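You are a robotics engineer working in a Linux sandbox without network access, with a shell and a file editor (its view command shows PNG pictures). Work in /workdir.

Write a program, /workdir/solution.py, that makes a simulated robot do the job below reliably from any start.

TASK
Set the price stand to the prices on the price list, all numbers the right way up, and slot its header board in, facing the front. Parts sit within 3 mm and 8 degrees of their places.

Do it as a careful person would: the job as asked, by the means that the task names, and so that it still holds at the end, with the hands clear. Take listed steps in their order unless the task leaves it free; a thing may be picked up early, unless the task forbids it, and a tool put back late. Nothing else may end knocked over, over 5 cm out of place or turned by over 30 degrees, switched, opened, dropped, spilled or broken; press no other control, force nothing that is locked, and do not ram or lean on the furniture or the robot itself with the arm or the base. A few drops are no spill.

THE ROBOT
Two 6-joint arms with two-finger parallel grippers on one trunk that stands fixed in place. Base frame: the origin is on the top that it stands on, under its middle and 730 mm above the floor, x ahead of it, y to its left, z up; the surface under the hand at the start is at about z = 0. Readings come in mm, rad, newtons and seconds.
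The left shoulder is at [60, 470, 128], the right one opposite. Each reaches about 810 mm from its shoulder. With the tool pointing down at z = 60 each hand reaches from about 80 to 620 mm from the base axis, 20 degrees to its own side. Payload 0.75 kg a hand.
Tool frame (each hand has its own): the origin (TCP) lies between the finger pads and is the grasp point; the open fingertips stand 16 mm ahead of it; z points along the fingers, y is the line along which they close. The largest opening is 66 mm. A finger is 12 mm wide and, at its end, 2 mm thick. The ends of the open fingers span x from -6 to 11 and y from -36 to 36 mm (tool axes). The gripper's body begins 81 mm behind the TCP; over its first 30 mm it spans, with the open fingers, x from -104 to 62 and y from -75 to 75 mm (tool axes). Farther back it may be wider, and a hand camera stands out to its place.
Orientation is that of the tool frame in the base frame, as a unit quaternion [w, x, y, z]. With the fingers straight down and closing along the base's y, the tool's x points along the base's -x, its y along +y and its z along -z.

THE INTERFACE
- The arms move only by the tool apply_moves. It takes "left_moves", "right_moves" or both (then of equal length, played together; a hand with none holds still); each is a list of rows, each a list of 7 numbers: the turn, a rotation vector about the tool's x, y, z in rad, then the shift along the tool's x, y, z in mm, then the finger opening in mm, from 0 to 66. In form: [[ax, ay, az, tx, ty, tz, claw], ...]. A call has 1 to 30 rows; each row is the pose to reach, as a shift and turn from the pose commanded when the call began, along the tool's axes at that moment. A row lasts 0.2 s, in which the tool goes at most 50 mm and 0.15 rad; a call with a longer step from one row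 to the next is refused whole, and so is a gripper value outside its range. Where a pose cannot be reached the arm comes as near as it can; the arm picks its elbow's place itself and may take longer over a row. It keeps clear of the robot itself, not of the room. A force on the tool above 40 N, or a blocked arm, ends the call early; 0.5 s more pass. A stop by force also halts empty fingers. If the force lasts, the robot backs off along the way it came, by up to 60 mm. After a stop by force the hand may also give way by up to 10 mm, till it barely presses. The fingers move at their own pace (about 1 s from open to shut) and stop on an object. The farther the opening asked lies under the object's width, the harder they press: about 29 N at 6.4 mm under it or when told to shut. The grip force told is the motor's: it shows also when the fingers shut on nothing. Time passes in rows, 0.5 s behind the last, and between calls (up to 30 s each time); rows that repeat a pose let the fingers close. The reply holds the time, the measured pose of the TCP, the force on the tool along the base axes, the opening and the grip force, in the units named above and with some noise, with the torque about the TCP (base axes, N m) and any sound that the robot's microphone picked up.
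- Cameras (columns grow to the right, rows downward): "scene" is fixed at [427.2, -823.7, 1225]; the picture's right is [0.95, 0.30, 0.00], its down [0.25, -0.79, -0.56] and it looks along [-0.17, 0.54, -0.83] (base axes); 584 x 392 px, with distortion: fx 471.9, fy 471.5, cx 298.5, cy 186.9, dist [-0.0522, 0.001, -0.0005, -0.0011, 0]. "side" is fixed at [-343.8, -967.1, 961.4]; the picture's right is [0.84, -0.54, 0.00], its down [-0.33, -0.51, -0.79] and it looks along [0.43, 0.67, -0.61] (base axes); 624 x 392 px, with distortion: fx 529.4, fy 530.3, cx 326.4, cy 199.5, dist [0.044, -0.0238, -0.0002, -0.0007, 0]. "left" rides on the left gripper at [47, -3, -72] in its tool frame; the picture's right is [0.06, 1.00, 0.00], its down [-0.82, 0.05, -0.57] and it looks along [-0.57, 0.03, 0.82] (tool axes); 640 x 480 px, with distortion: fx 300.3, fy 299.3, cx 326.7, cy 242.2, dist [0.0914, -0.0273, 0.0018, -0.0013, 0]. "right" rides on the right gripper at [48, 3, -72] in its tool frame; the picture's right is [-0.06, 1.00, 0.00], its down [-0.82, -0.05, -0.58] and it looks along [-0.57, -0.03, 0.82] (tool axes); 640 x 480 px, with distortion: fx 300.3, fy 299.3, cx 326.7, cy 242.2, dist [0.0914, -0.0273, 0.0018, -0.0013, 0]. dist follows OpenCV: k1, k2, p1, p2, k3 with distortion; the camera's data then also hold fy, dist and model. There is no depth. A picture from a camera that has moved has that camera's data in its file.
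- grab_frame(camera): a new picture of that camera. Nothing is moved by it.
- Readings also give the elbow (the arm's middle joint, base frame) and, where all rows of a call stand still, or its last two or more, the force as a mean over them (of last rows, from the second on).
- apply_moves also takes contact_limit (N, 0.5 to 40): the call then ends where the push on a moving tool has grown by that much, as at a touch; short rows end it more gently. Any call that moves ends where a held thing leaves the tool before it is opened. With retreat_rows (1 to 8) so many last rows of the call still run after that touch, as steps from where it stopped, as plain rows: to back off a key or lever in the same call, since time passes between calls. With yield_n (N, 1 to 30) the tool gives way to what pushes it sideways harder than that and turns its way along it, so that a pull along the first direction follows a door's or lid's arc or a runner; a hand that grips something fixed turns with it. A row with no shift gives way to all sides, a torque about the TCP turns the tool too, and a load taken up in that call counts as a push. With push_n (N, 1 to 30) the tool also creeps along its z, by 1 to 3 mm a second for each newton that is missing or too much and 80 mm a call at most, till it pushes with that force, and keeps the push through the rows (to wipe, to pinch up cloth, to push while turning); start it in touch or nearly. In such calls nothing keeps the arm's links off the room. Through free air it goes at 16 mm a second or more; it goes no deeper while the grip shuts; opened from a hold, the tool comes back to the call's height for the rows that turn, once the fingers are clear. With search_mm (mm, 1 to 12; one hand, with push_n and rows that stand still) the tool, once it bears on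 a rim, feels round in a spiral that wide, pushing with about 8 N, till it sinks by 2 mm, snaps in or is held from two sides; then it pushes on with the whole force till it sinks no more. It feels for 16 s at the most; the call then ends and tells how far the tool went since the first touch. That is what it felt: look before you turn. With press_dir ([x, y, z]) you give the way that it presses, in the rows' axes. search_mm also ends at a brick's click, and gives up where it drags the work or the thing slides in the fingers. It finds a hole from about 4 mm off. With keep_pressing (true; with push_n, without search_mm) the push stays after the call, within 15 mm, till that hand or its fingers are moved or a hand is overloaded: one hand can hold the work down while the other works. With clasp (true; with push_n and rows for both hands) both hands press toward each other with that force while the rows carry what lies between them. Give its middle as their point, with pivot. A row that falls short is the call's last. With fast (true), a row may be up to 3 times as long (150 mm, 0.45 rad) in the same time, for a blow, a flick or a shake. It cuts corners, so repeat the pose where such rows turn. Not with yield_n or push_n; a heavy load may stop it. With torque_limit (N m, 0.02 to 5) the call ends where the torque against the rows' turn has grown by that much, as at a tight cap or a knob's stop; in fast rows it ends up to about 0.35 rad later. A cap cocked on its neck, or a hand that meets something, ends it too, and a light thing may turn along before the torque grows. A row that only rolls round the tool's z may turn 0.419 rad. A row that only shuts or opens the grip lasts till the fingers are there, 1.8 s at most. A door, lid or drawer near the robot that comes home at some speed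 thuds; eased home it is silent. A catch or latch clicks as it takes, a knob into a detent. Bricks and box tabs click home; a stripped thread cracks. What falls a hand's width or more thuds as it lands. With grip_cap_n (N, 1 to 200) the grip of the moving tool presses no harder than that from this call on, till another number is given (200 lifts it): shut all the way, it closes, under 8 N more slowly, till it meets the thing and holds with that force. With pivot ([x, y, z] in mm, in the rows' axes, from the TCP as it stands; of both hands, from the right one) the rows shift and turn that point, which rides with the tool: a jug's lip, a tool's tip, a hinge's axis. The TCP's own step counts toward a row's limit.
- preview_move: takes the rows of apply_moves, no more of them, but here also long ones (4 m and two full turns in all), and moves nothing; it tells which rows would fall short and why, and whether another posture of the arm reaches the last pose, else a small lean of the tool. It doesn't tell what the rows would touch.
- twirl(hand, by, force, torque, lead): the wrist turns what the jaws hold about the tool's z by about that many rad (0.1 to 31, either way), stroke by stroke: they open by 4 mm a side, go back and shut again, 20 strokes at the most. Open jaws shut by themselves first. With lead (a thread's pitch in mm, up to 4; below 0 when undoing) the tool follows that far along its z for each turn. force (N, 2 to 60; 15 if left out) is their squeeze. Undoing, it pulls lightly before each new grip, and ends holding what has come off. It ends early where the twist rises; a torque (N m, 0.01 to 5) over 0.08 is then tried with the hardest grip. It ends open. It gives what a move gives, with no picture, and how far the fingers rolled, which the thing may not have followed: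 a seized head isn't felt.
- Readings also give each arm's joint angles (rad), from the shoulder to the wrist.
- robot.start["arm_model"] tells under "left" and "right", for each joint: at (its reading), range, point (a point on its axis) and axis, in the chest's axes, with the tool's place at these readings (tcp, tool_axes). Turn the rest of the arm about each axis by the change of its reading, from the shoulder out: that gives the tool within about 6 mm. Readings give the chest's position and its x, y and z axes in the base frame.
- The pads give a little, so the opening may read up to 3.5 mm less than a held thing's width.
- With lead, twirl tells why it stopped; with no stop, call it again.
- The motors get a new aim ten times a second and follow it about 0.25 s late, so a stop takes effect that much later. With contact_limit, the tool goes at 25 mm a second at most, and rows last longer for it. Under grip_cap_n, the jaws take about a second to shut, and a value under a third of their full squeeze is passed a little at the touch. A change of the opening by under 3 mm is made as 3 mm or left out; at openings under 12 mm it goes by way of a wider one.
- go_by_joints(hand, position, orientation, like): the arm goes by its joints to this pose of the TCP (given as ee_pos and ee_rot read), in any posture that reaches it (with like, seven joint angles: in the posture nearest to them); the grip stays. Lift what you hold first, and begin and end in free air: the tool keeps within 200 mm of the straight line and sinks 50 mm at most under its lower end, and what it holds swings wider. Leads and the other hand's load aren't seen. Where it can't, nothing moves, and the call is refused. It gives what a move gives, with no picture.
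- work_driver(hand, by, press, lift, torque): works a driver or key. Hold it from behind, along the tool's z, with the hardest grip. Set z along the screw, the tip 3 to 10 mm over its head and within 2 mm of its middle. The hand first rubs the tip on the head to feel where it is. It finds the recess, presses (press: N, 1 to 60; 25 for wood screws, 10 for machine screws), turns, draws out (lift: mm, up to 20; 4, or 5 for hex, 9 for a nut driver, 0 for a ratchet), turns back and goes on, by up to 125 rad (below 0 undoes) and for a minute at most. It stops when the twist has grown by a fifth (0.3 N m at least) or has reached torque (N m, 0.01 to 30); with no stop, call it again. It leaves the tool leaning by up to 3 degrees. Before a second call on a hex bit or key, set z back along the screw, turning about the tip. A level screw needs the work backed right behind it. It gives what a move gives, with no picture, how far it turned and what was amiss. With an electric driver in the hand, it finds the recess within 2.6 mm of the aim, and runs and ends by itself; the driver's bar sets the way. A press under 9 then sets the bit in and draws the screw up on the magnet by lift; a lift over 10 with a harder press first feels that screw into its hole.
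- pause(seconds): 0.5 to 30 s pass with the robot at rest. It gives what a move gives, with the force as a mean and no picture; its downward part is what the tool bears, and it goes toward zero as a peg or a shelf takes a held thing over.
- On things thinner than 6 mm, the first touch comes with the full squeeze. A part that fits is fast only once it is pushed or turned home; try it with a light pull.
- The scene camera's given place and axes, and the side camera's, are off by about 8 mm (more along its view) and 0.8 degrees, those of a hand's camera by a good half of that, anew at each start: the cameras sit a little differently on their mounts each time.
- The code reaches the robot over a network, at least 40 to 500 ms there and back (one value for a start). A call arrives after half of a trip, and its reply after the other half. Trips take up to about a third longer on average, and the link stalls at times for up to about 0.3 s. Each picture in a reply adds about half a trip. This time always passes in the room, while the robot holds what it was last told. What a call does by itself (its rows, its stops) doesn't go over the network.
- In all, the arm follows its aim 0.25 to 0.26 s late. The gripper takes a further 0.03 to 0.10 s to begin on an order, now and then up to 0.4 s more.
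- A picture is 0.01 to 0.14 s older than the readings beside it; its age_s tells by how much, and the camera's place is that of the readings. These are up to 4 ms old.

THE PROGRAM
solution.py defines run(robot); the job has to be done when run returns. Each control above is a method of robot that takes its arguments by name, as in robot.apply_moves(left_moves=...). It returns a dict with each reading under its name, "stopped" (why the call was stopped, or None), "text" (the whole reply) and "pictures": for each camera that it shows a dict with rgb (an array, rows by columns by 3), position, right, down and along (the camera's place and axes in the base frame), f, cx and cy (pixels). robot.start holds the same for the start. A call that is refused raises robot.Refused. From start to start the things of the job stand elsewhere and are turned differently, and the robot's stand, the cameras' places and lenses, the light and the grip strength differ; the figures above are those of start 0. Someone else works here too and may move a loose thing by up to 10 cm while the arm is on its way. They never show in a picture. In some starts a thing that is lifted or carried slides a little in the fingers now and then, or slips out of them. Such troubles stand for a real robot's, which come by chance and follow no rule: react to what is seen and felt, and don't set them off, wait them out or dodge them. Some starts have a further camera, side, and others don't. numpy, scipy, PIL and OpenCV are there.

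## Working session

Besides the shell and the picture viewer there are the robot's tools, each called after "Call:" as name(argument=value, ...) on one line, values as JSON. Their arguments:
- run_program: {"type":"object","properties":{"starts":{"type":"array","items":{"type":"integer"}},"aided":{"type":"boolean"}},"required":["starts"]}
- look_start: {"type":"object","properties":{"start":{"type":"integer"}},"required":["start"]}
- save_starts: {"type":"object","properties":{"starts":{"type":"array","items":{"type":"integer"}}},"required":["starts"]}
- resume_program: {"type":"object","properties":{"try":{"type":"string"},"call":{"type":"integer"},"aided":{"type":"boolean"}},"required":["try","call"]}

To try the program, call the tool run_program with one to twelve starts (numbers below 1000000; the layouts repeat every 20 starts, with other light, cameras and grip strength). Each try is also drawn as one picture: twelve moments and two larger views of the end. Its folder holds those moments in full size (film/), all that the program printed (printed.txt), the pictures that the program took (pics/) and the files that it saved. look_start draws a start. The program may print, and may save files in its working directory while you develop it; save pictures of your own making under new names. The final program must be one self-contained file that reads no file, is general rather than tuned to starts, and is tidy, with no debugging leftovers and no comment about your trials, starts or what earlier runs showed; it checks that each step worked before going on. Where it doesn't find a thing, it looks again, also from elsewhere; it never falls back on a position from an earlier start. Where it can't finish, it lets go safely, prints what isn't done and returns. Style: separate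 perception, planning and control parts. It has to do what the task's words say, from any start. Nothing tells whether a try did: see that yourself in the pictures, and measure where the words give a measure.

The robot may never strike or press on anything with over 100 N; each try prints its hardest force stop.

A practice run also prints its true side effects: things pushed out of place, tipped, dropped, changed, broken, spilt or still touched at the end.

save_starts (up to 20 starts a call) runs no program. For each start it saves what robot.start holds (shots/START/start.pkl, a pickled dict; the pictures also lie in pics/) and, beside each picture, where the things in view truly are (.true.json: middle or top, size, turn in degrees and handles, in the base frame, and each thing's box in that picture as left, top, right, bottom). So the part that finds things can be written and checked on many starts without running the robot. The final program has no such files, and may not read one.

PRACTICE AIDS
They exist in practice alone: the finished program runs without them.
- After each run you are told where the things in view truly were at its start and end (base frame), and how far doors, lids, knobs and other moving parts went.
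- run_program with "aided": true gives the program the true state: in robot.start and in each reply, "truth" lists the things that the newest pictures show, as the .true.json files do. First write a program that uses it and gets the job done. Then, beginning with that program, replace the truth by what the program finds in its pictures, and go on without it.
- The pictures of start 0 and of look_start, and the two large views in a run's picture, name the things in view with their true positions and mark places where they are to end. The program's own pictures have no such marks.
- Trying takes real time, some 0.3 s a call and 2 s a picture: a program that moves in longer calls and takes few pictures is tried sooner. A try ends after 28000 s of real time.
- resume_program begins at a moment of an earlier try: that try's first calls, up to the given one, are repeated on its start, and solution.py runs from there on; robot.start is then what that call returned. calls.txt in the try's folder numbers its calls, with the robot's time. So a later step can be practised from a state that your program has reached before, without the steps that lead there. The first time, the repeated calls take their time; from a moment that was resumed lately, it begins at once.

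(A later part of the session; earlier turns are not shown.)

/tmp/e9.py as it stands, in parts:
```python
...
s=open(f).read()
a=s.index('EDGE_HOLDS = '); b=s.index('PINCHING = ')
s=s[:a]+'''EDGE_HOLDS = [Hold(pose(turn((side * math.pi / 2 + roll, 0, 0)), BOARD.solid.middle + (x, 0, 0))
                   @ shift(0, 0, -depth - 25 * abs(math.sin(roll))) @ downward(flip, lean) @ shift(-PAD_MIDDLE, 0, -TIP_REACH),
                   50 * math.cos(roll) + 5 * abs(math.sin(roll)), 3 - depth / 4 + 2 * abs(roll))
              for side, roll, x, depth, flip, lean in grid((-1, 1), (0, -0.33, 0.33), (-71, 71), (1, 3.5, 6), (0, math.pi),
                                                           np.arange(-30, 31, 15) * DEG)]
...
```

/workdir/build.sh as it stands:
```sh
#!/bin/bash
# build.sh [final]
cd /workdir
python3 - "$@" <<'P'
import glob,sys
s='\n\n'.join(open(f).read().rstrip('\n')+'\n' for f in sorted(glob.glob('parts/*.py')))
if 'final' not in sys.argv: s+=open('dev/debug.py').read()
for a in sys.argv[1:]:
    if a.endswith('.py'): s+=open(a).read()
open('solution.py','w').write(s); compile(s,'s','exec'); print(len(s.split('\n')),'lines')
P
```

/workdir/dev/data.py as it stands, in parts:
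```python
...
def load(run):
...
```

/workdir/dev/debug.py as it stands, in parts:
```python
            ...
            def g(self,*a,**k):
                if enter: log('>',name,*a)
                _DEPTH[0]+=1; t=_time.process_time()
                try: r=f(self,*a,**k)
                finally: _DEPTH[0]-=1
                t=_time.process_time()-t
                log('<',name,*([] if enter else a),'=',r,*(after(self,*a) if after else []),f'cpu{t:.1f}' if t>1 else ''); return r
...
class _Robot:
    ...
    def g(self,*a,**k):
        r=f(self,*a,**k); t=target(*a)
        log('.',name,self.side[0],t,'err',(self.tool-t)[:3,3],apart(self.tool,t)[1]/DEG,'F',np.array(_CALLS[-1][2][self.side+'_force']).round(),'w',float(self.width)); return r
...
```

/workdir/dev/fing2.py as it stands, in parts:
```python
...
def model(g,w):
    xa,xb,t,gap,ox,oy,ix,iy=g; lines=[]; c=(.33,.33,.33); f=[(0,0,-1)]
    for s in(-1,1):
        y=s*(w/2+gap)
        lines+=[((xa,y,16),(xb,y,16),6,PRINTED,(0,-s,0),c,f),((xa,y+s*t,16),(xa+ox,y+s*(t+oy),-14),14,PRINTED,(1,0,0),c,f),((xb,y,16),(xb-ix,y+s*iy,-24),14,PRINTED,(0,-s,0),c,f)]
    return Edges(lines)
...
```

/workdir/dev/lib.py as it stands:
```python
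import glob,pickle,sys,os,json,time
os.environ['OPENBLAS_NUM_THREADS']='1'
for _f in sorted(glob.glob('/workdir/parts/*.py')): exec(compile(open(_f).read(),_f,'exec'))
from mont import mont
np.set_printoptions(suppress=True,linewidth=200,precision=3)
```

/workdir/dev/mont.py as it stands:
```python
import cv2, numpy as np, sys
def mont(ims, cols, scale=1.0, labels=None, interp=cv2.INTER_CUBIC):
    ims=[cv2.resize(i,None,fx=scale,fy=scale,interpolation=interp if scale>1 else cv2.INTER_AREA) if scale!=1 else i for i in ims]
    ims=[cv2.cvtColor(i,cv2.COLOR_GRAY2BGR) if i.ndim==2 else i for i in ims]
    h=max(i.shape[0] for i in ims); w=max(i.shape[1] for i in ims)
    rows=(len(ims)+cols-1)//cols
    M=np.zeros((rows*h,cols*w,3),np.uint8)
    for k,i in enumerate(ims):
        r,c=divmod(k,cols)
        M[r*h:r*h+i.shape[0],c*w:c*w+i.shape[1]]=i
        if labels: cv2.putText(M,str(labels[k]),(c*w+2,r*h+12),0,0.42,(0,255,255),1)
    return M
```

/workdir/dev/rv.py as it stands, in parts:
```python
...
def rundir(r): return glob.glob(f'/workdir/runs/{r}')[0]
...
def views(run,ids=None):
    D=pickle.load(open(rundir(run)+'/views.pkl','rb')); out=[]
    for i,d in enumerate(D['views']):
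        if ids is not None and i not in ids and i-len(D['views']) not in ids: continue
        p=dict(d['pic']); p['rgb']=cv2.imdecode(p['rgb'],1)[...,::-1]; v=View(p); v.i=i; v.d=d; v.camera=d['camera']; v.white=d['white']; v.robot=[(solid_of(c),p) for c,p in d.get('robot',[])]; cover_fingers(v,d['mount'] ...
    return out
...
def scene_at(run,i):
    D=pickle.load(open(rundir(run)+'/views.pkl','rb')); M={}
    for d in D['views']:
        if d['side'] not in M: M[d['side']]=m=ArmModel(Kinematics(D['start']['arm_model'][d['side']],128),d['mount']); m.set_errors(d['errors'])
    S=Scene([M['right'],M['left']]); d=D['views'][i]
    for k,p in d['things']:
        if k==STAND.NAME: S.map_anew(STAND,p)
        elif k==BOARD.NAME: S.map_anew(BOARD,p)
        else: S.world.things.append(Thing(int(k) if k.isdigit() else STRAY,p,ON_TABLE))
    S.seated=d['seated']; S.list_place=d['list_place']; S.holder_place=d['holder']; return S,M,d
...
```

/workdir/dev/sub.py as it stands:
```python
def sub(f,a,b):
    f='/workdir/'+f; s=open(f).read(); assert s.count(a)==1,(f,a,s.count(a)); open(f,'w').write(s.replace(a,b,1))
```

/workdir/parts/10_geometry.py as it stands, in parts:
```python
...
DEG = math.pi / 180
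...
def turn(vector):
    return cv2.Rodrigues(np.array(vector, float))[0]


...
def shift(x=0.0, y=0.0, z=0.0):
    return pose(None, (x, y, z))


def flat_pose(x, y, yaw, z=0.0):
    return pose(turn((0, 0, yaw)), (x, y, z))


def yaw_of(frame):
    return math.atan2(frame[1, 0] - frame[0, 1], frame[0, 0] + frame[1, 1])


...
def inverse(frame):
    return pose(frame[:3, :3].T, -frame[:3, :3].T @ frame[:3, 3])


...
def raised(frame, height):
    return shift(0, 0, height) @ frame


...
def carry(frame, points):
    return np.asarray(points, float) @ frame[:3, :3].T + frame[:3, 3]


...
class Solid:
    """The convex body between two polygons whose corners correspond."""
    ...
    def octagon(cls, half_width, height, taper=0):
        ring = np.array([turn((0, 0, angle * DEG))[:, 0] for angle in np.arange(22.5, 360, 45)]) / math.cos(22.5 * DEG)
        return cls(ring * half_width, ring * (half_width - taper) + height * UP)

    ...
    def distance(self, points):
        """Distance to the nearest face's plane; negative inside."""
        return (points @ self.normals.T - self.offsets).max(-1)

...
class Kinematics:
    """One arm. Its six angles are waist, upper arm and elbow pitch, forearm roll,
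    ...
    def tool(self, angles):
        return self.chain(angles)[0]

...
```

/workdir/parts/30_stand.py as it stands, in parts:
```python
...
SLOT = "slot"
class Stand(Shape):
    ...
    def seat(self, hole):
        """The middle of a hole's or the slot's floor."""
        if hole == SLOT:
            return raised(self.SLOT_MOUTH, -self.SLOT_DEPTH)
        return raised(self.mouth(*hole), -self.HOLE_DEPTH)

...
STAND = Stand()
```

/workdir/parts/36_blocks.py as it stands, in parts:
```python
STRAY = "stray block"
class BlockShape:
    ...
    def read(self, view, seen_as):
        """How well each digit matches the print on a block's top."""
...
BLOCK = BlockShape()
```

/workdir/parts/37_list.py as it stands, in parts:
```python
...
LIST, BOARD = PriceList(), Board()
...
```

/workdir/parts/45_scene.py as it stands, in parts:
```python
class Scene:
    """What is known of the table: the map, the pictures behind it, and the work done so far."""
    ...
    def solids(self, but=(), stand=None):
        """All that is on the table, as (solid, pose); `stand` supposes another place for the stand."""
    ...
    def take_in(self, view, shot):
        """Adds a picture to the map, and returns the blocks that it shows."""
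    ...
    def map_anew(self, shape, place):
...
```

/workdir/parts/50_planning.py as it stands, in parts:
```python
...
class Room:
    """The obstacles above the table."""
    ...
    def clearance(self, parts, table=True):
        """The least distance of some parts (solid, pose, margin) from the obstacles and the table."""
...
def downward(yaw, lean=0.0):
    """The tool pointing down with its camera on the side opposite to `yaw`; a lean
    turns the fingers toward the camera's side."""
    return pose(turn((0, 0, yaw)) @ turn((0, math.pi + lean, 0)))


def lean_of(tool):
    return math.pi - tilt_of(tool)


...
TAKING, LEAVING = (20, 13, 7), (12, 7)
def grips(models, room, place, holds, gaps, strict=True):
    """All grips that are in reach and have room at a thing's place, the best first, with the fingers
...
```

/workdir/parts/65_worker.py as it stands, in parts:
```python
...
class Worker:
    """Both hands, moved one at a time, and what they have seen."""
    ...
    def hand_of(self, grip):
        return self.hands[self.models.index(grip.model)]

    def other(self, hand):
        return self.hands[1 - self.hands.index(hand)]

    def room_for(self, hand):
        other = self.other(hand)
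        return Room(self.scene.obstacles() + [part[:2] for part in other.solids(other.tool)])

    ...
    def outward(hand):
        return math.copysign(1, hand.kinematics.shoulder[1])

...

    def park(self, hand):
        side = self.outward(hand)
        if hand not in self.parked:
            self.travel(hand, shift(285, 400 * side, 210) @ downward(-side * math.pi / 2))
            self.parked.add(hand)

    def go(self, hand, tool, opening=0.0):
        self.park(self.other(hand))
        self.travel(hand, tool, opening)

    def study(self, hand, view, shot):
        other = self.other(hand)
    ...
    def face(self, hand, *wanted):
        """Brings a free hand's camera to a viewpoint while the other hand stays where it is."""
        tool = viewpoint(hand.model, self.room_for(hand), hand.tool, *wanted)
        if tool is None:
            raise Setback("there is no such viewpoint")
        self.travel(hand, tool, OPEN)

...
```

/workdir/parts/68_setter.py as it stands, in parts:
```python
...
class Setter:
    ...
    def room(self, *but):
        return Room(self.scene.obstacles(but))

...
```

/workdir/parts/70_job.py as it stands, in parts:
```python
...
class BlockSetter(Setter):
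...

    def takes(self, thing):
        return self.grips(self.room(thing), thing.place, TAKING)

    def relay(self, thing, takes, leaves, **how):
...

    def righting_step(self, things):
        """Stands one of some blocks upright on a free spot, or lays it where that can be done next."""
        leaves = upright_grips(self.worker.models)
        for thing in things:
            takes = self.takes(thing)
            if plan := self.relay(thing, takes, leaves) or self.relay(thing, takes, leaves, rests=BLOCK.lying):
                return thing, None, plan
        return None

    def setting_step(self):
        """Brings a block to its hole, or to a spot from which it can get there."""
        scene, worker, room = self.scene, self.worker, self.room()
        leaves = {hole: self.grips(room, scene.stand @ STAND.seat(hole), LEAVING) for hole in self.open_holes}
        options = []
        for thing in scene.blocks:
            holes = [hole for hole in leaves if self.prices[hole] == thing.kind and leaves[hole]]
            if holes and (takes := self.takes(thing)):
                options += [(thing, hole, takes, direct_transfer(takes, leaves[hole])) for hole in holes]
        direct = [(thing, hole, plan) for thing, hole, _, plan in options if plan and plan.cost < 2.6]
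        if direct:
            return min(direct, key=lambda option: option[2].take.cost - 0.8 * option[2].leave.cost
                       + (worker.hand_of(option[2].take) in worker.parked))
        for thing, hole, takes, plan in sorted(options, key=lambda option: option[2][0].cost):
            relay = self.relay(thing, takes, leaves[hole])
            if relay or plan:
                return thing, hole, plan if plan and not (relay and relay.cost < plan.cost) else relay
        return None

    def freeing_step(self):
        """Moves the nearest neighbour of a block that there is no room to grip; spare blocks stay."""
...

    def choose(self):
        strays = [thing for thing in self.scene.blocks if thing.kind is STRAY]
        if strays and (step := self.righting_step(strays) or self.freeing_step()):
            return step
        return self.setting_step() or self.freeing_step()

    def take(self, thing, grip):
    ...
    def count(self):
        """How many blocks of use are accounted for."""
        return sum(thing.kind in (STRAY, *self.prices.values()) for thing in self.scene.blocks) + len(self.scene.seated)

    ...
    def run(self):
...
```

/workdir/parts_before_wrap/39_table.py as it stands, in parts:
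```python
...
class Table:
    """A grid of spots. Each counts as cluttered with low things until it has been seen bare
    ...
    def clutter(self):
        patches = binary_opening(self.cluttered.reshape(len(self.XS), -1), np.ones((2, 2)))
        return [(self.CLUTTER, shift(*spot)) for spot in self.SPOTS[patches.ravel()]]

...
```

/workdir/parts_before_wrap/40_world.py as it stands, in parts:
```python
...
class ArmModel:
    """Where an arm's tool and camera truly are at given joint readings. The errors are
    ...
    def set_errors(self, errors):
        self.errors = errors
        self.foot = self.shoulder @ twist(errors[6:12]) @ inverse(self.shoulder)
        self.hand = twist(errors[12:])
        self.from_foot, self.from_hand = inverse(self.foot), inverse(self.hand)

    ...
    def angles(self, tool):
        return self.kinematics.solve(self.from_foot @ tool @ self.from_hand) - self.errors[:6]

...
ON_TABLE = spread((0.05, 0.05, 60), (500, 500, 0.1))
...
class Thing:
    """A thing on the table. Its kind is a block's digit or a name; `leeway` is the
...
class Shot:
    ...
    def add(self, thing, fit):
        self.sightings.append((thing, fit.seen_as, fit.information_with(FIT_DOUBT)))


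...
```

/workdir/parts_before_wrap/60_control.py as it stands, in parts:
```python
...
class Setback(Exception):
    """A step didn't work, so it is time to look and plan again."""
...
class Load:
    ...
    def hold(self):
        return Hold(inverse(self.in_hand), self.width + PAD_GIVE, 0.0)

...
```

```bash
cd /workdir/dev && cat ../parts/55_handover.py | sed -n 18,62p && cat > t_cache.py <<'P'
from rv import *
best={}
for d in sorted(glob.glob('/workdir/runs/0[23]*_start*/views.pkl')):
    r=d.split('/')[-2]; n=r.split('start')[1]
    if n.isdigit() and int(r[:3])>=22 and 'survey' in open(d.replace('views.pkl','log.txt')).read(300): best[int(n)%20]=r
print(best); out={}
for n,r in best.items():
    S,M,d=scene_at(r,13)
    if S.list_place is None or BOARD not in S.fixtures: print('skip',r); continue
    for v in views(r,range(13)): S.table.take_in(v,S.solids())
    D=pickle.load(open(rundir(r)+'/views.pkl','rb'))
    out[n]=dict(arm=D['start']['arm_model'],mount={s:M[s].mount for s in M},errors={s:M[s].errors for s in M},stand=S.stand,board=S.board,list=S.list_place,blocks=[(t.kind,t.place) for t in S.blocks],bare=S.table.bare,cluttered=S.table.cluttered)
    P=np.array([t.place[:2,3] for t in S.blocks]); dd=norm(P[:,None]-P,axis=2)+1e3*np.eye(len(P))
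    f=lambda p:(*p[:2,3].round().astype(int).tolist(),round(yaw_of(p)/DEG))
    print(n,r,len(P),f(S.stand),f(S.board),f(S.list_place),'min',dd.min().round(),S.table.bare.sum(),len(S.table.clutter()))
pickle.dump(out,open('layouts.pkl','wb'))
P
time python3 t_cache.py
```

```text
PINCHING = (25, 13)


def by_faces(hold):
    return hold.width < 4 * BOARD.HALF_THICKNESS


def astride(hold):
    """The opening with which a hand comes to a hold on the board in free air, or leaves it."""
    return min(hold.width + PINCHING[0], OPEN)


def backed(tool, distance):
    return tool @ shift(0, 0, -distance)


def hands_fit(giving, taking):
    """Whether two hands have room side by side at their holds, also while they come and go."""
    return all(Room([part[:2] for part in hand_solids(backed(giving.tool, one), astride(giving))], ())
               .clearance(hand_solids(backed(taking.tool, other), astride(taking)), table=False) > 22
               for one, other in ((0, 0), (50, 0), (0, 50)))


def handed_transfer(room, takes, leaves):
    """The best way to pass the board in the air, at `via`, to a hand that can slot it in."""
    vias = np.array([flat_pose(x, y, yaw * DEG, z) @ twist(np.array([roll * DEG, 0, 0, 0, 0, 0]))
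                     @ twist(np.array([0, pitch * DEG, 0, 0, 0, 0])) for x, y, z, yaw, roll, pitch in
                     grid((260, 330), (-70, 0, 70), (130, 170), np.arange(0, 360, 30), (-45, 0, 45), (-25, 0, 25))])
    costs = {grip: rough_cost(grip.model, vias @ grip.hold.tool) for grip in takes + leaves}
    pairs = [(take.cost + 2 * leave.cost + (costs[take] + costs[leave]).min() / 2, take, leave)
             for take in takes for leave in leaves if take.model is not leave.model]
    for cost, take, leave in sorted(pairs, key=lambda pair: pair[0]):
        if cost == math.inf or not hands_fit(take.hold, leave.hold):
            continue
        for via in vias[np.argsort(costs[take] + costs[leave])[:60]]:
            tools = [(grip, via @ grip.hold.tool) for grip in (take, leave)]
            if all(strain(grip.model, backed(tool, back)) < 0.7 for grip, tool in tools for back in (0, 60)):
                one, other = (hand_solids(tool, astride(grip.hold)) + [forearm_solid(grip.model, tool)]
                              for grip, tool in tools)
                if min(room.clearance(one + other + [(BOARD.solid, via, 0.0)]),
                       Room([part[:2] for part in one]).clearance(other)) > 18:
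                    return Transfer(take, leave, cost, via)
    return None
{0: '036_start900', 1: '034_start801', 2: '025_start602', 3: '034_start803', 4: '034_start804', 5: '033_start605', 6: '032_start786', 7: '026_start607', 8: '033_start788', 9: '034_start809', 12: '033_start712', 14: '034_start814', 10: '032_start770', 11: '025_start611', 13: '026_start613', 15: '033_start615', 17: '026_start617', 16: '032_start756', 19: '026_start619', 18: '033_start618'}
0 036_start900 15 (327, -100, -78) (446, -388, -95) (508, -81, -91) min 55.0 168 91
1 034_start801 15 (356, 11, 175) (436, -235, -79) (505, 8, -93) min 46.0 162 114
2 025_start602 15 (279, -8, -80) (534, -224, -58) (466, 102, -95) min 60.0 148 103
3 034_start803 16 (334, 51, -79) (427, -228, -98) (488, 51, -92) min 43.0 151 116
4 034_start804 15 (350, 38, 8) (427, -208, -81) (508, 92, -85) min 42.0 160 122
5 033_start605 15 (288, 92, -82) (516, -128, -115) (489, 202, -87) min 45.0 137 130
6 032_start786 15 (342, 1, -101) (437, -271, -89) (506, -45, -91) min 45.0 173 103
7 026_start607 15 (346, 6, 171) (425, -240, -100) (492, -42, -92) min 46.0 158 112
8 033_start788 15 (332, -86, -93) (428, -365, -86) (490, -153, -92) min 44.0 192 80
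9 034_start809 15 (322, -1, -72) (413, -273, -83) (503, 5, -96) min 40.0 169 100
12 033_start712 16 (362, 67, -95) (435, -213, -122) (515, 53, -90) min 44.0 170 108
14 034_start814 16 (362, -9, 83) (422, -254, -90) (521, -9, -90) min 50.0 166 102
10 032_start770 16 (314, -9, -7) (436, -283, -86) (484, -58, -90) min 57.0 143 110
11 025_start611 15 (341, 17, 177) (417, -249, -82) (491, -21, -92) min 54.0 152 117
13 026_start613 15 (344, 3, -78) (436, -258, -90) (517, -81, -87) min 53.0 172 107
15 033_start615 14 (264, -4, -77) (463, -268, -107) (496, 58, -91) min 48.0 114 148
17 026_start617 16 (329, 6, 169) (430, -260, -88) (505, 11, -82) min 54.0 146 106
16 032_start756 16 (298, -15, -99) (419, -273, -104) (515, 38, -93) min 46.0 155 111
19 026_start619 16 (280, -111, -81) (406, -375, -95) (479, -218, -88) min 55.0 179 78
18 033_start618 15 (271, 107, -97) (414, -169, -85) (475, -22, -90) min 53.0 131 129
real	0m15.757s
user	0m14.759s
sys	0m0.836s
```

```bash
cd /workdir/dev && cat > ideal.py <<'P'
import lib
from lib import *
LAY=pickle.load(open('/workdir/dev/layouts.pkl','rb'))
PRICES={(0,2):2,(0,1):7,(0,0):0,(1,2):3,(1,1):2,(1,0):0,(2,2):8,(2,1):6,(2,0):0,(3,3):1,(3,2):0,(3,1):8,(3,0):0}
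EV=[]
def _init(self,*a): EV.append(str(a[0])); Exception.__init__(self,*a)
Setback.__init__=_init
class FH(Hand):
    def __init__(s,L,side):
        s.side=side; s.kinematics=Kinematics(L['arm'][side],128); s.model=ArmModel(s.kinematics,L['mount'][side]); s.model.set_errors(L['errors'][side])
        o=1 if side=='left' else -1
        s.angles=s.model.angles(shift(285,400*o,210)@downward(-o*math.pi/2)); s.slip=np.eye(4); s.opening=s.width=66.; s.load=None; s.aim_is_known=True
    def follow(s,tools,**k):
        s.angles=s.model.angles(tools[-1])
        if s.opening: s.width=s.opening
        return True
    def steer(s,tool,**k): return s.follow([tool])
    def feel_down(s,tool,r): return s.follow([tool])
    def set_fingers(s,o):
        if s.load and o: s.left=(s.load.kind,s.tool@s.load.in_hand)
        s.opening,s.load=o,None; s.width=o or s.expect
class FW(Worker):
    def __init__(s,L):
        s.hands=[FH(L,'right'),FH(L,'left')]; s.models=[h.model for h in s.hands]; s.scene=Scene(s.models); s.parked=set(s.hands)
        s.scene.as_last_seen=lambda t:t.place; s.scene.block_as_last_seen=lambda t:t.place; s.scene.block_in_hole=lambda h:True
    def look(s,h): return []
    def search(s,near,found,most=None,sight=None): return bool(found())
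class FB(BlockSetter):
    n=0
    def take(s,t,g): s.n+=1; s.worker.hand_of(g).expect=g.hold.width-1; return super().take(t,g)
    def measure_load(s,h): return h.load.kind is not STRAY
    def set_down(s,h,p):
        k=h.load.kind; super().set_down(h,p); s.scene.world.things.append(Thing(s.pulled if k is STRAY else k,p,ON_TABLE))
class FD(BoardSetter):
    def watch(s,hand,places,doubt):
        w,place=s.worker,places[0]
        for side in [None]*(hand not in w.parked)+[0,35,-35,60,-60]:
            n=len(EV)
            with suppress(Setback):
                if side is not None: w.face(hand,carry(place,(0,0,25)),place[:3,:3]@turn((0,0,side*DEG))@(0,.85,-.53),250,(0,.05,1))
                return True
            del EV[n:]
    def from_hold(s,hold,place,*a): return place
    def straddle(s,hand,place,grip,way): hand.expect=grip.hold.width-1; return super().straddle(hand,place,grip,way)
    def measure_load(s,hand):
        if not s.watch(s.worker.other(hand),[hand.tool@hand.load.in_hand],None): raise Setback("face unseen")
        return s.scene.stand
    def inspect(s,h): s.scene.seated[SLOT]=BOARD
def make(seed,wild=1.0):
    r=np.random.default_rng(seed); L=LAY[seed%20]; w=FW(L); S=w.scene; S.table.cluttered=L['cluttered'].copy()
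    real=[(Solid.octagon(102,10),shift(60,y,0)) for y in(-470,470)]+[(Solid.octagon(46,90),np.eye(4))]
    jit=lambda p,d,a: shift(*r.uniform(-d,d,2))@p@flat_pose(0,0,r.uniform(-a,a)*DEG)
    free=lambda parts,solids,m: Room(solids,real).clearance([(a,b,0) for a,b in parts],table=False)>m
    while True:
        st,bo,li=jit(L['stand'],25*wild,14*wild),jit(L['board'],25*wild,22*wild),jit(L['list'],15,5)
        A=[(s,st) for s in STAND.solids]; B=[(BOARD.holder,bo),(BOARD.solid,bo)]; C=[(LIST.solid,li)]
        if free(A,B+C,12) and free(B,C,8): break
    S.map_anew(STAND,st); S.map_anew(BOARD,bo); S.list_place=li
    kinds=[*PRICES.values(),4,5,9]; src=list(L['blocks']); clutter=S.table.clutter()
    for k in kinds:
        i=next((i for i,b in enumerate(src) if b[0]==k),None); p0=src.pop(i)[1] if i is not None else flat_pose(400,st[1,3]+200,0)
        for t in itertools.count():
            p=jit(p0,70+t/3,60)
            if 85<p[0,3]<470 and abs(p[1,3])<450 and free([(BLOCK.solid,p)],S.solids()+clutter,10): break
        S.world.things.append(Thing(k,p,ON_TABLE))
    S.table.bare=~S.table.cluttered&(L['bare']|(r.random(len(L['bare']))<.5))
    for so,pl in S.solids()[16:]: S.table.bare&=so.distance(carry(inverse(pl),Table.SPOTS))>36
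    return w
def trial(seed,wild=1.0):
    EV.clear(); w=make(seed,wild); b,d=FB(w),FD(w); b.prices=PRICES; S=w.scene
    un=S.unseat
    def unseat(h): b.pulled=S.seated[h]; EV.append('unseat'); return un(h)
    S.unseat=unseat
    try: b.run(); d.run(); res='ok'
    except (Stuck,Setback) as e: res='FAIL '+str(e)
    for h in w.hands:
        try: w.park(h)
        except Setback: res+=' NOPARK'
    return res,w,b,d
if __name__=='__main__':
    import collections
    f=lambda p:(*p[:2,3].round().astype(int).tolist(),round(yaw_of(p)/DEG))
    for seed in range(int(sys.argv[1]),int(sys.argv[2])):
        t=time.time(); res,w,b,d=trial(seed,float(sys.argv[3])); S=w.scene
        print(seed,res,b.n,dict(collections.Counter(EV)),f'{time.time()-t:.0f}s',*([] if res=='ok' else ['stand',f(S.stand),'board',f(S.holder_place),'list',f(S.list_place),b.open_holes,[(t.kind,f(t.place)) for t in S.blocks if t.kind not in(4,5,9)]]),flush=True)
P
(timeout 560 python3 ideal.py 0 100 1 > /tmp/i1.txt 2>&1 &) ; timeout 560 python3 ideal.py 100 200 1 > /tmp/i2.txt 2>&1; cat /tmp/i1.txt /tmp/i2.txt | wc -l; cat /tmp/i1.txt /tmp/i2.txt | grep -v " ok .* {} " | cut -c1-260; head -3 /tmp/i1.txt
```

```text
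43
100 ok 16 {'there is no clear way': 2} 18s
Traceback (most recent call last):
  File "/workdir/dev/ideal.py", line 84, in <module>
    t=time.time(); res,w,b,d=trial(seed,float(sys.argv[3])); S=w.scene
                             ~~~~~^^^^^^^^^^^^^^^^^^^^^^^^^
  File "/workdir/dev/ideal.py", line 74, in trial
    try: b.run(); d.run(); res='ok'
         ~~~~~^^
  File "/workdir/parts/70_job.py", line 212, in run
    if not (step or self.search(self.scene.stand[:3, 3], self.choose)):
                    ~~~~~~~~~~~^^^^^^^^^^^^^^^^^^^^^^^^^^^^^^^^^^^^^^
  File "/workdir/parts/70_job.py", line 185, in search
    return self.worker.search(near, lambda: found() or self.worker.examine(examined) or found(), most)
           ~~~~~~~~~~~~~~~~~~^^^^^^^^^^^^^^^^^^^^^^^^^^^^^^^^^^^^^^^^^^^^^^^^^^^^^^^^^^^^^^^^^^^^^^^^^
  File "/workdir/dev/ideal.py", line 27, in search
    def search(s,near,found,most=None,sight=None): return bool(found())
                                                               ~~~~~^^
  File "/workdir/parts/70_job.py", line 185, in <lambda>
    return self.worker.search(near, lambda: found() or self.worker.examine(examined) or found(), most)
                                                       ~~~~~~~~~~~~~~~~~~~^^^^^^^^^^
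  File "/workdir/parts/65_worker.py", line 97, in examine
    for point in self.scene.suspects():
                 ~~~~~~~~~~~~~~~~~~~^^
  File "/workdir/parts/45_scene.py", line 168, in suspects
    view, points = self.views(1)[0], []
                   ~~~~~~~~~~~~~^^^
IndexError: list index out of range
0 ok 15 {} 16s
1 ok 14 {} 16s
2 ok 13 {} 17s
```

```bash
cd /workdir/dev && pkill -f "ideal.py 0 100"; sed -i 's/^    def look(s,h): return \[\]/    def look(s,h): return []\n    def examine(s,e): pass/' ideal.py && (timeout 570 python3 ideal.py 0 100 1 > /tmp/i1.txt 2>&1 &) ; timeout 570 python3 ideal.py 100 200 1 > /tmp/i2.txt 2>&1; cat /tmp/i1.txt /tmp/i2.txt | wc -l; cat /tmp/i1.txt /tmp/i2.txt | grep -v " ok .* {} " | cut -c1-300
```

```text
67
100 ok 16 {'there is no clear way': 2} 18s
108 FAIL a block is missing or out of reach 14 {} 17s stand (350, -80, -104) board (420, -378, -105) list (489, -141, -93) [(2, 0)] [(0, (457, -277, -104))]
```

```bash
cd /workdir/dev && python3 - <<'P'
from sub import sub
f='parts/70_job.py'
sub(f,'''    def takes(self, thing):
        return self.grips(self.room(thing), thing.place, TAKING)
''','''    def takes(self, thing, strict=True):
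        return self.grips(self.room(thing), thing.place, TAKING, strict)
''')
sub(f,'''    def righting_step(self, things):''','''    def righting_step(self, things, strict=True):''')
sub(f,'''            takes = self.takes(thing)
''','''            takes = self.takes(thing, strict)
''')
sub(f,'''    def setting_step(self):''','''    def setting_step(self, strict=True):''')
sub(f,'''STAND.seat(hole), LEAVING) for hole in self.open_holes}''','''STAND.seat(hole), LEAVING, strict) for hole in self.open_holes}''')
sub(f,'''(takes := self.takes(thing))''','''(takes := self.takes(thing, strict))''')
sub(f,'''    def choose(self):
''','''    def choose(self):
        """The next step; one with scant margins only if there is no other."""
''')
sub(f,'''        return self.setting_step() or self.freeing_step()
''','''        return (self.setting_step() or self.freeing_step()
                or self.setting_step(strict=False) or self.righting_step(strays, strict=False))
''')
P
python3 ideal.py 108 109 1
nohup python3 ideal.py 200 300 1.6 > /tmp/i1.txt 2>&1 &
nohup python3 ideal.py 300 400 1.6 > /tmp/i2.txt 2>&1 &
wait; cat /tmp/i1.txt /tmp/i2.txt | wc -l; cat /tmp/i1.txt /tmp/i2.txt | grep -v " ok .* {} " | cut -c1-300
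```

```text
108 FAIL a block is missing or out of reach 14 {} 18s stand (350, -80, -104) board (420, -378, -105) list (489, -141, -93) [(2, 0)] [(0, (457, -277, -104))]
Still running in the background as job /tmp/bash_jobs.1000/49737438e213 (pid 4532).
```

```bash
sleep 560; cat /tmp/i1.txt /tmp/i2.txt | wc -l; cat /tmp/i1.txt /tmp/i2.txt | grep -v " ok .* {} " | cut -c1-300
```

```text
199
212 ok 19 {'there is no clear way': 2} 16s
227 ok 14 {'there is no clear way': 1} 19s
265 ok NOPARK 13 {'there is no clear way': 1} 17s stand (273, 60, -69) board (535, -103, -137) list (475, 200, -89) [] []
289 ok NOPARK 13 {'there is no clear way': 1} 16s stand (312, 31, -65) board (394, -245, -62) list (502, 4, -94) [] []
302 ok NOPARK 14 {'there is no clear way': 1} 17s stand (300, 8, -57) board (539, -248, -76) list (473, 108, -91) [] []
325 ok 16 {'there is no clear way': 2} 21s
```

```bash
cd /workdir/dev && cat > t_np.py <<'P'
from ideal import *
import traceback
for seed in (265,289,302):
    res,w,b,d=trial(seed,1.6); print(seed,res,[(h.side,h in w.parked,h.tool[:3,3].round().tolist(),round(lean_of(h.tool)/DEG)) for h in w.hands])
    for h in w.hands:
        try: w.park(h); print(' parked',h.side)
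        except Setback: print(' still not',h.side)
tr=Worker.travel
def travel(s,hand,tool,opening=0.0):
    try: return tr(s,hand,tool,opening)
    except Setback:
        r=s.room_for(hand)
        print('  ',[f.name for f in traceback.extract_stack()[2:-1]],hand.side,hand.tool[:3,3].round(),tool[:3,3].round(),round(lean_of(tool)/DEG),[round(r.clearance(hand.solids(raised(tool,z),opening)),1) for z in (0,30,60,110)]); raise
Worker.travel=travel
for seed,wi in ((212,1.6),(227,1.6),(325,1.6),(100,1)): print(seed,trial(seed,wi)[0])
P
python3 t_np.py
```

```text
265 ok NOPARK [('right', False, [375.0, 64.0, 139.0], 30), ('left', True, [285.0, 400.0, 210.0], 0)]
 parked right
 parked left
289 ok NOPARK [('right', False, [415.0, 37.0, 135.0], 40), ('left', True, [285.0, 400.0, 210.0], 0)]
 parked right
 parked left
302 ok NOPARK [('right', False, [385.0, 53.0, 135.0], 40), ('left', True, [285.0, 400.0, 210.0], 0)]
 parked right
 parked left
   ['run', 'perform', 'take', 'take', 'go'] left [285. 400. 210.] [ 88. -97.  73.] 8 [np.float64(5.2), np.float64(5.3), np.float64(5.3), np.float64(5.1)]
   ['run', 'perform', 'take', 'take', 'go'] left [285. 400. 210.] [ 88. -97.  73.] 8 [np.float64(5.2), np.float64(5.3), np.float64(5.3), np.float64(5.1)]
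212 ok
   ['run', 'perform', 'take', 'take', 'go'] right [253. -39. 109.] [120. -76.  73.] 0 [np.float64(8.9), np.float64(8.9), np.float64(8.9), np.float64(8.9)]
227 ok
   ['run', 'perform', 'insert', 'go'] right [ 104. -115.   54.] [206.  52.  76.] 0 [np.float64(20.8), 25.0, 25.0, 25.0]
   ['run', 'perform', 'take', 'take', 'go'] right [314.  14. 100.] [  86. -131.   73.] 7 [np.float64(17.9), 25.0, 25.0, 25.0]
325 ok
   ['run', 'perform', 'take', 'take', 'go'] right [ 285. -400.  210.] [94. 78. 73.] 8 [np.float64(16.2), np.float64(15.6), np.float64(15.6), np.float64(15.6)]
   ['run', 'perform', 'take', 'take', 'go'] right [ 285. -400.  210.] [94. 78. 73.] 8 [np.float64(16.2), np.float64(15.6), np.float64(15.6), np.float64(15.6)]
100 ok
```

```bash
cd /workdir/dev && python3 - <<'P'
from sub import sub
sub('parts/65_worker.py','''    def park(self, hand):
        side = self.outward(hand)
        if hand not in self.parked:
            self.travel(hand, shift(285, 400 * side, 210) @ downward(-side * math.pi / 2))
            self.parked.add(hand)
''','''    def park(self, hand):
        """Takes a hand out of the way, after the other one if that bars its path."""
        for mover in (hand, self.other(hand), hand):
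            if self.parked.isdisjoint((hand, mover)):
                side = self.outward(mover)
                with suppress(Setback):
                    self.travel(mover, shift(285, 400 * side, 210) @ downward(-side * math.pi / 2))
                    self.parked.add(mover)
        if hand not in self.parked:
            raise Setback("a hand can't get out of the way")
''')
P
for s in 265 289 302; do python3 ideal.py $s $((s+1)) 1.6; done; cd .. && ./build.sh final && awk 'length>120 {print FILENAME":"FNR": "$0}' parts/*.py
```

```text
265 ok 13 {'there is no clear way': 1} 17s
289 ok 13 {'there is no clear way': 1} 15s
302 ok 14 {'there is no clear way': 1} 16s
2843 lines
```

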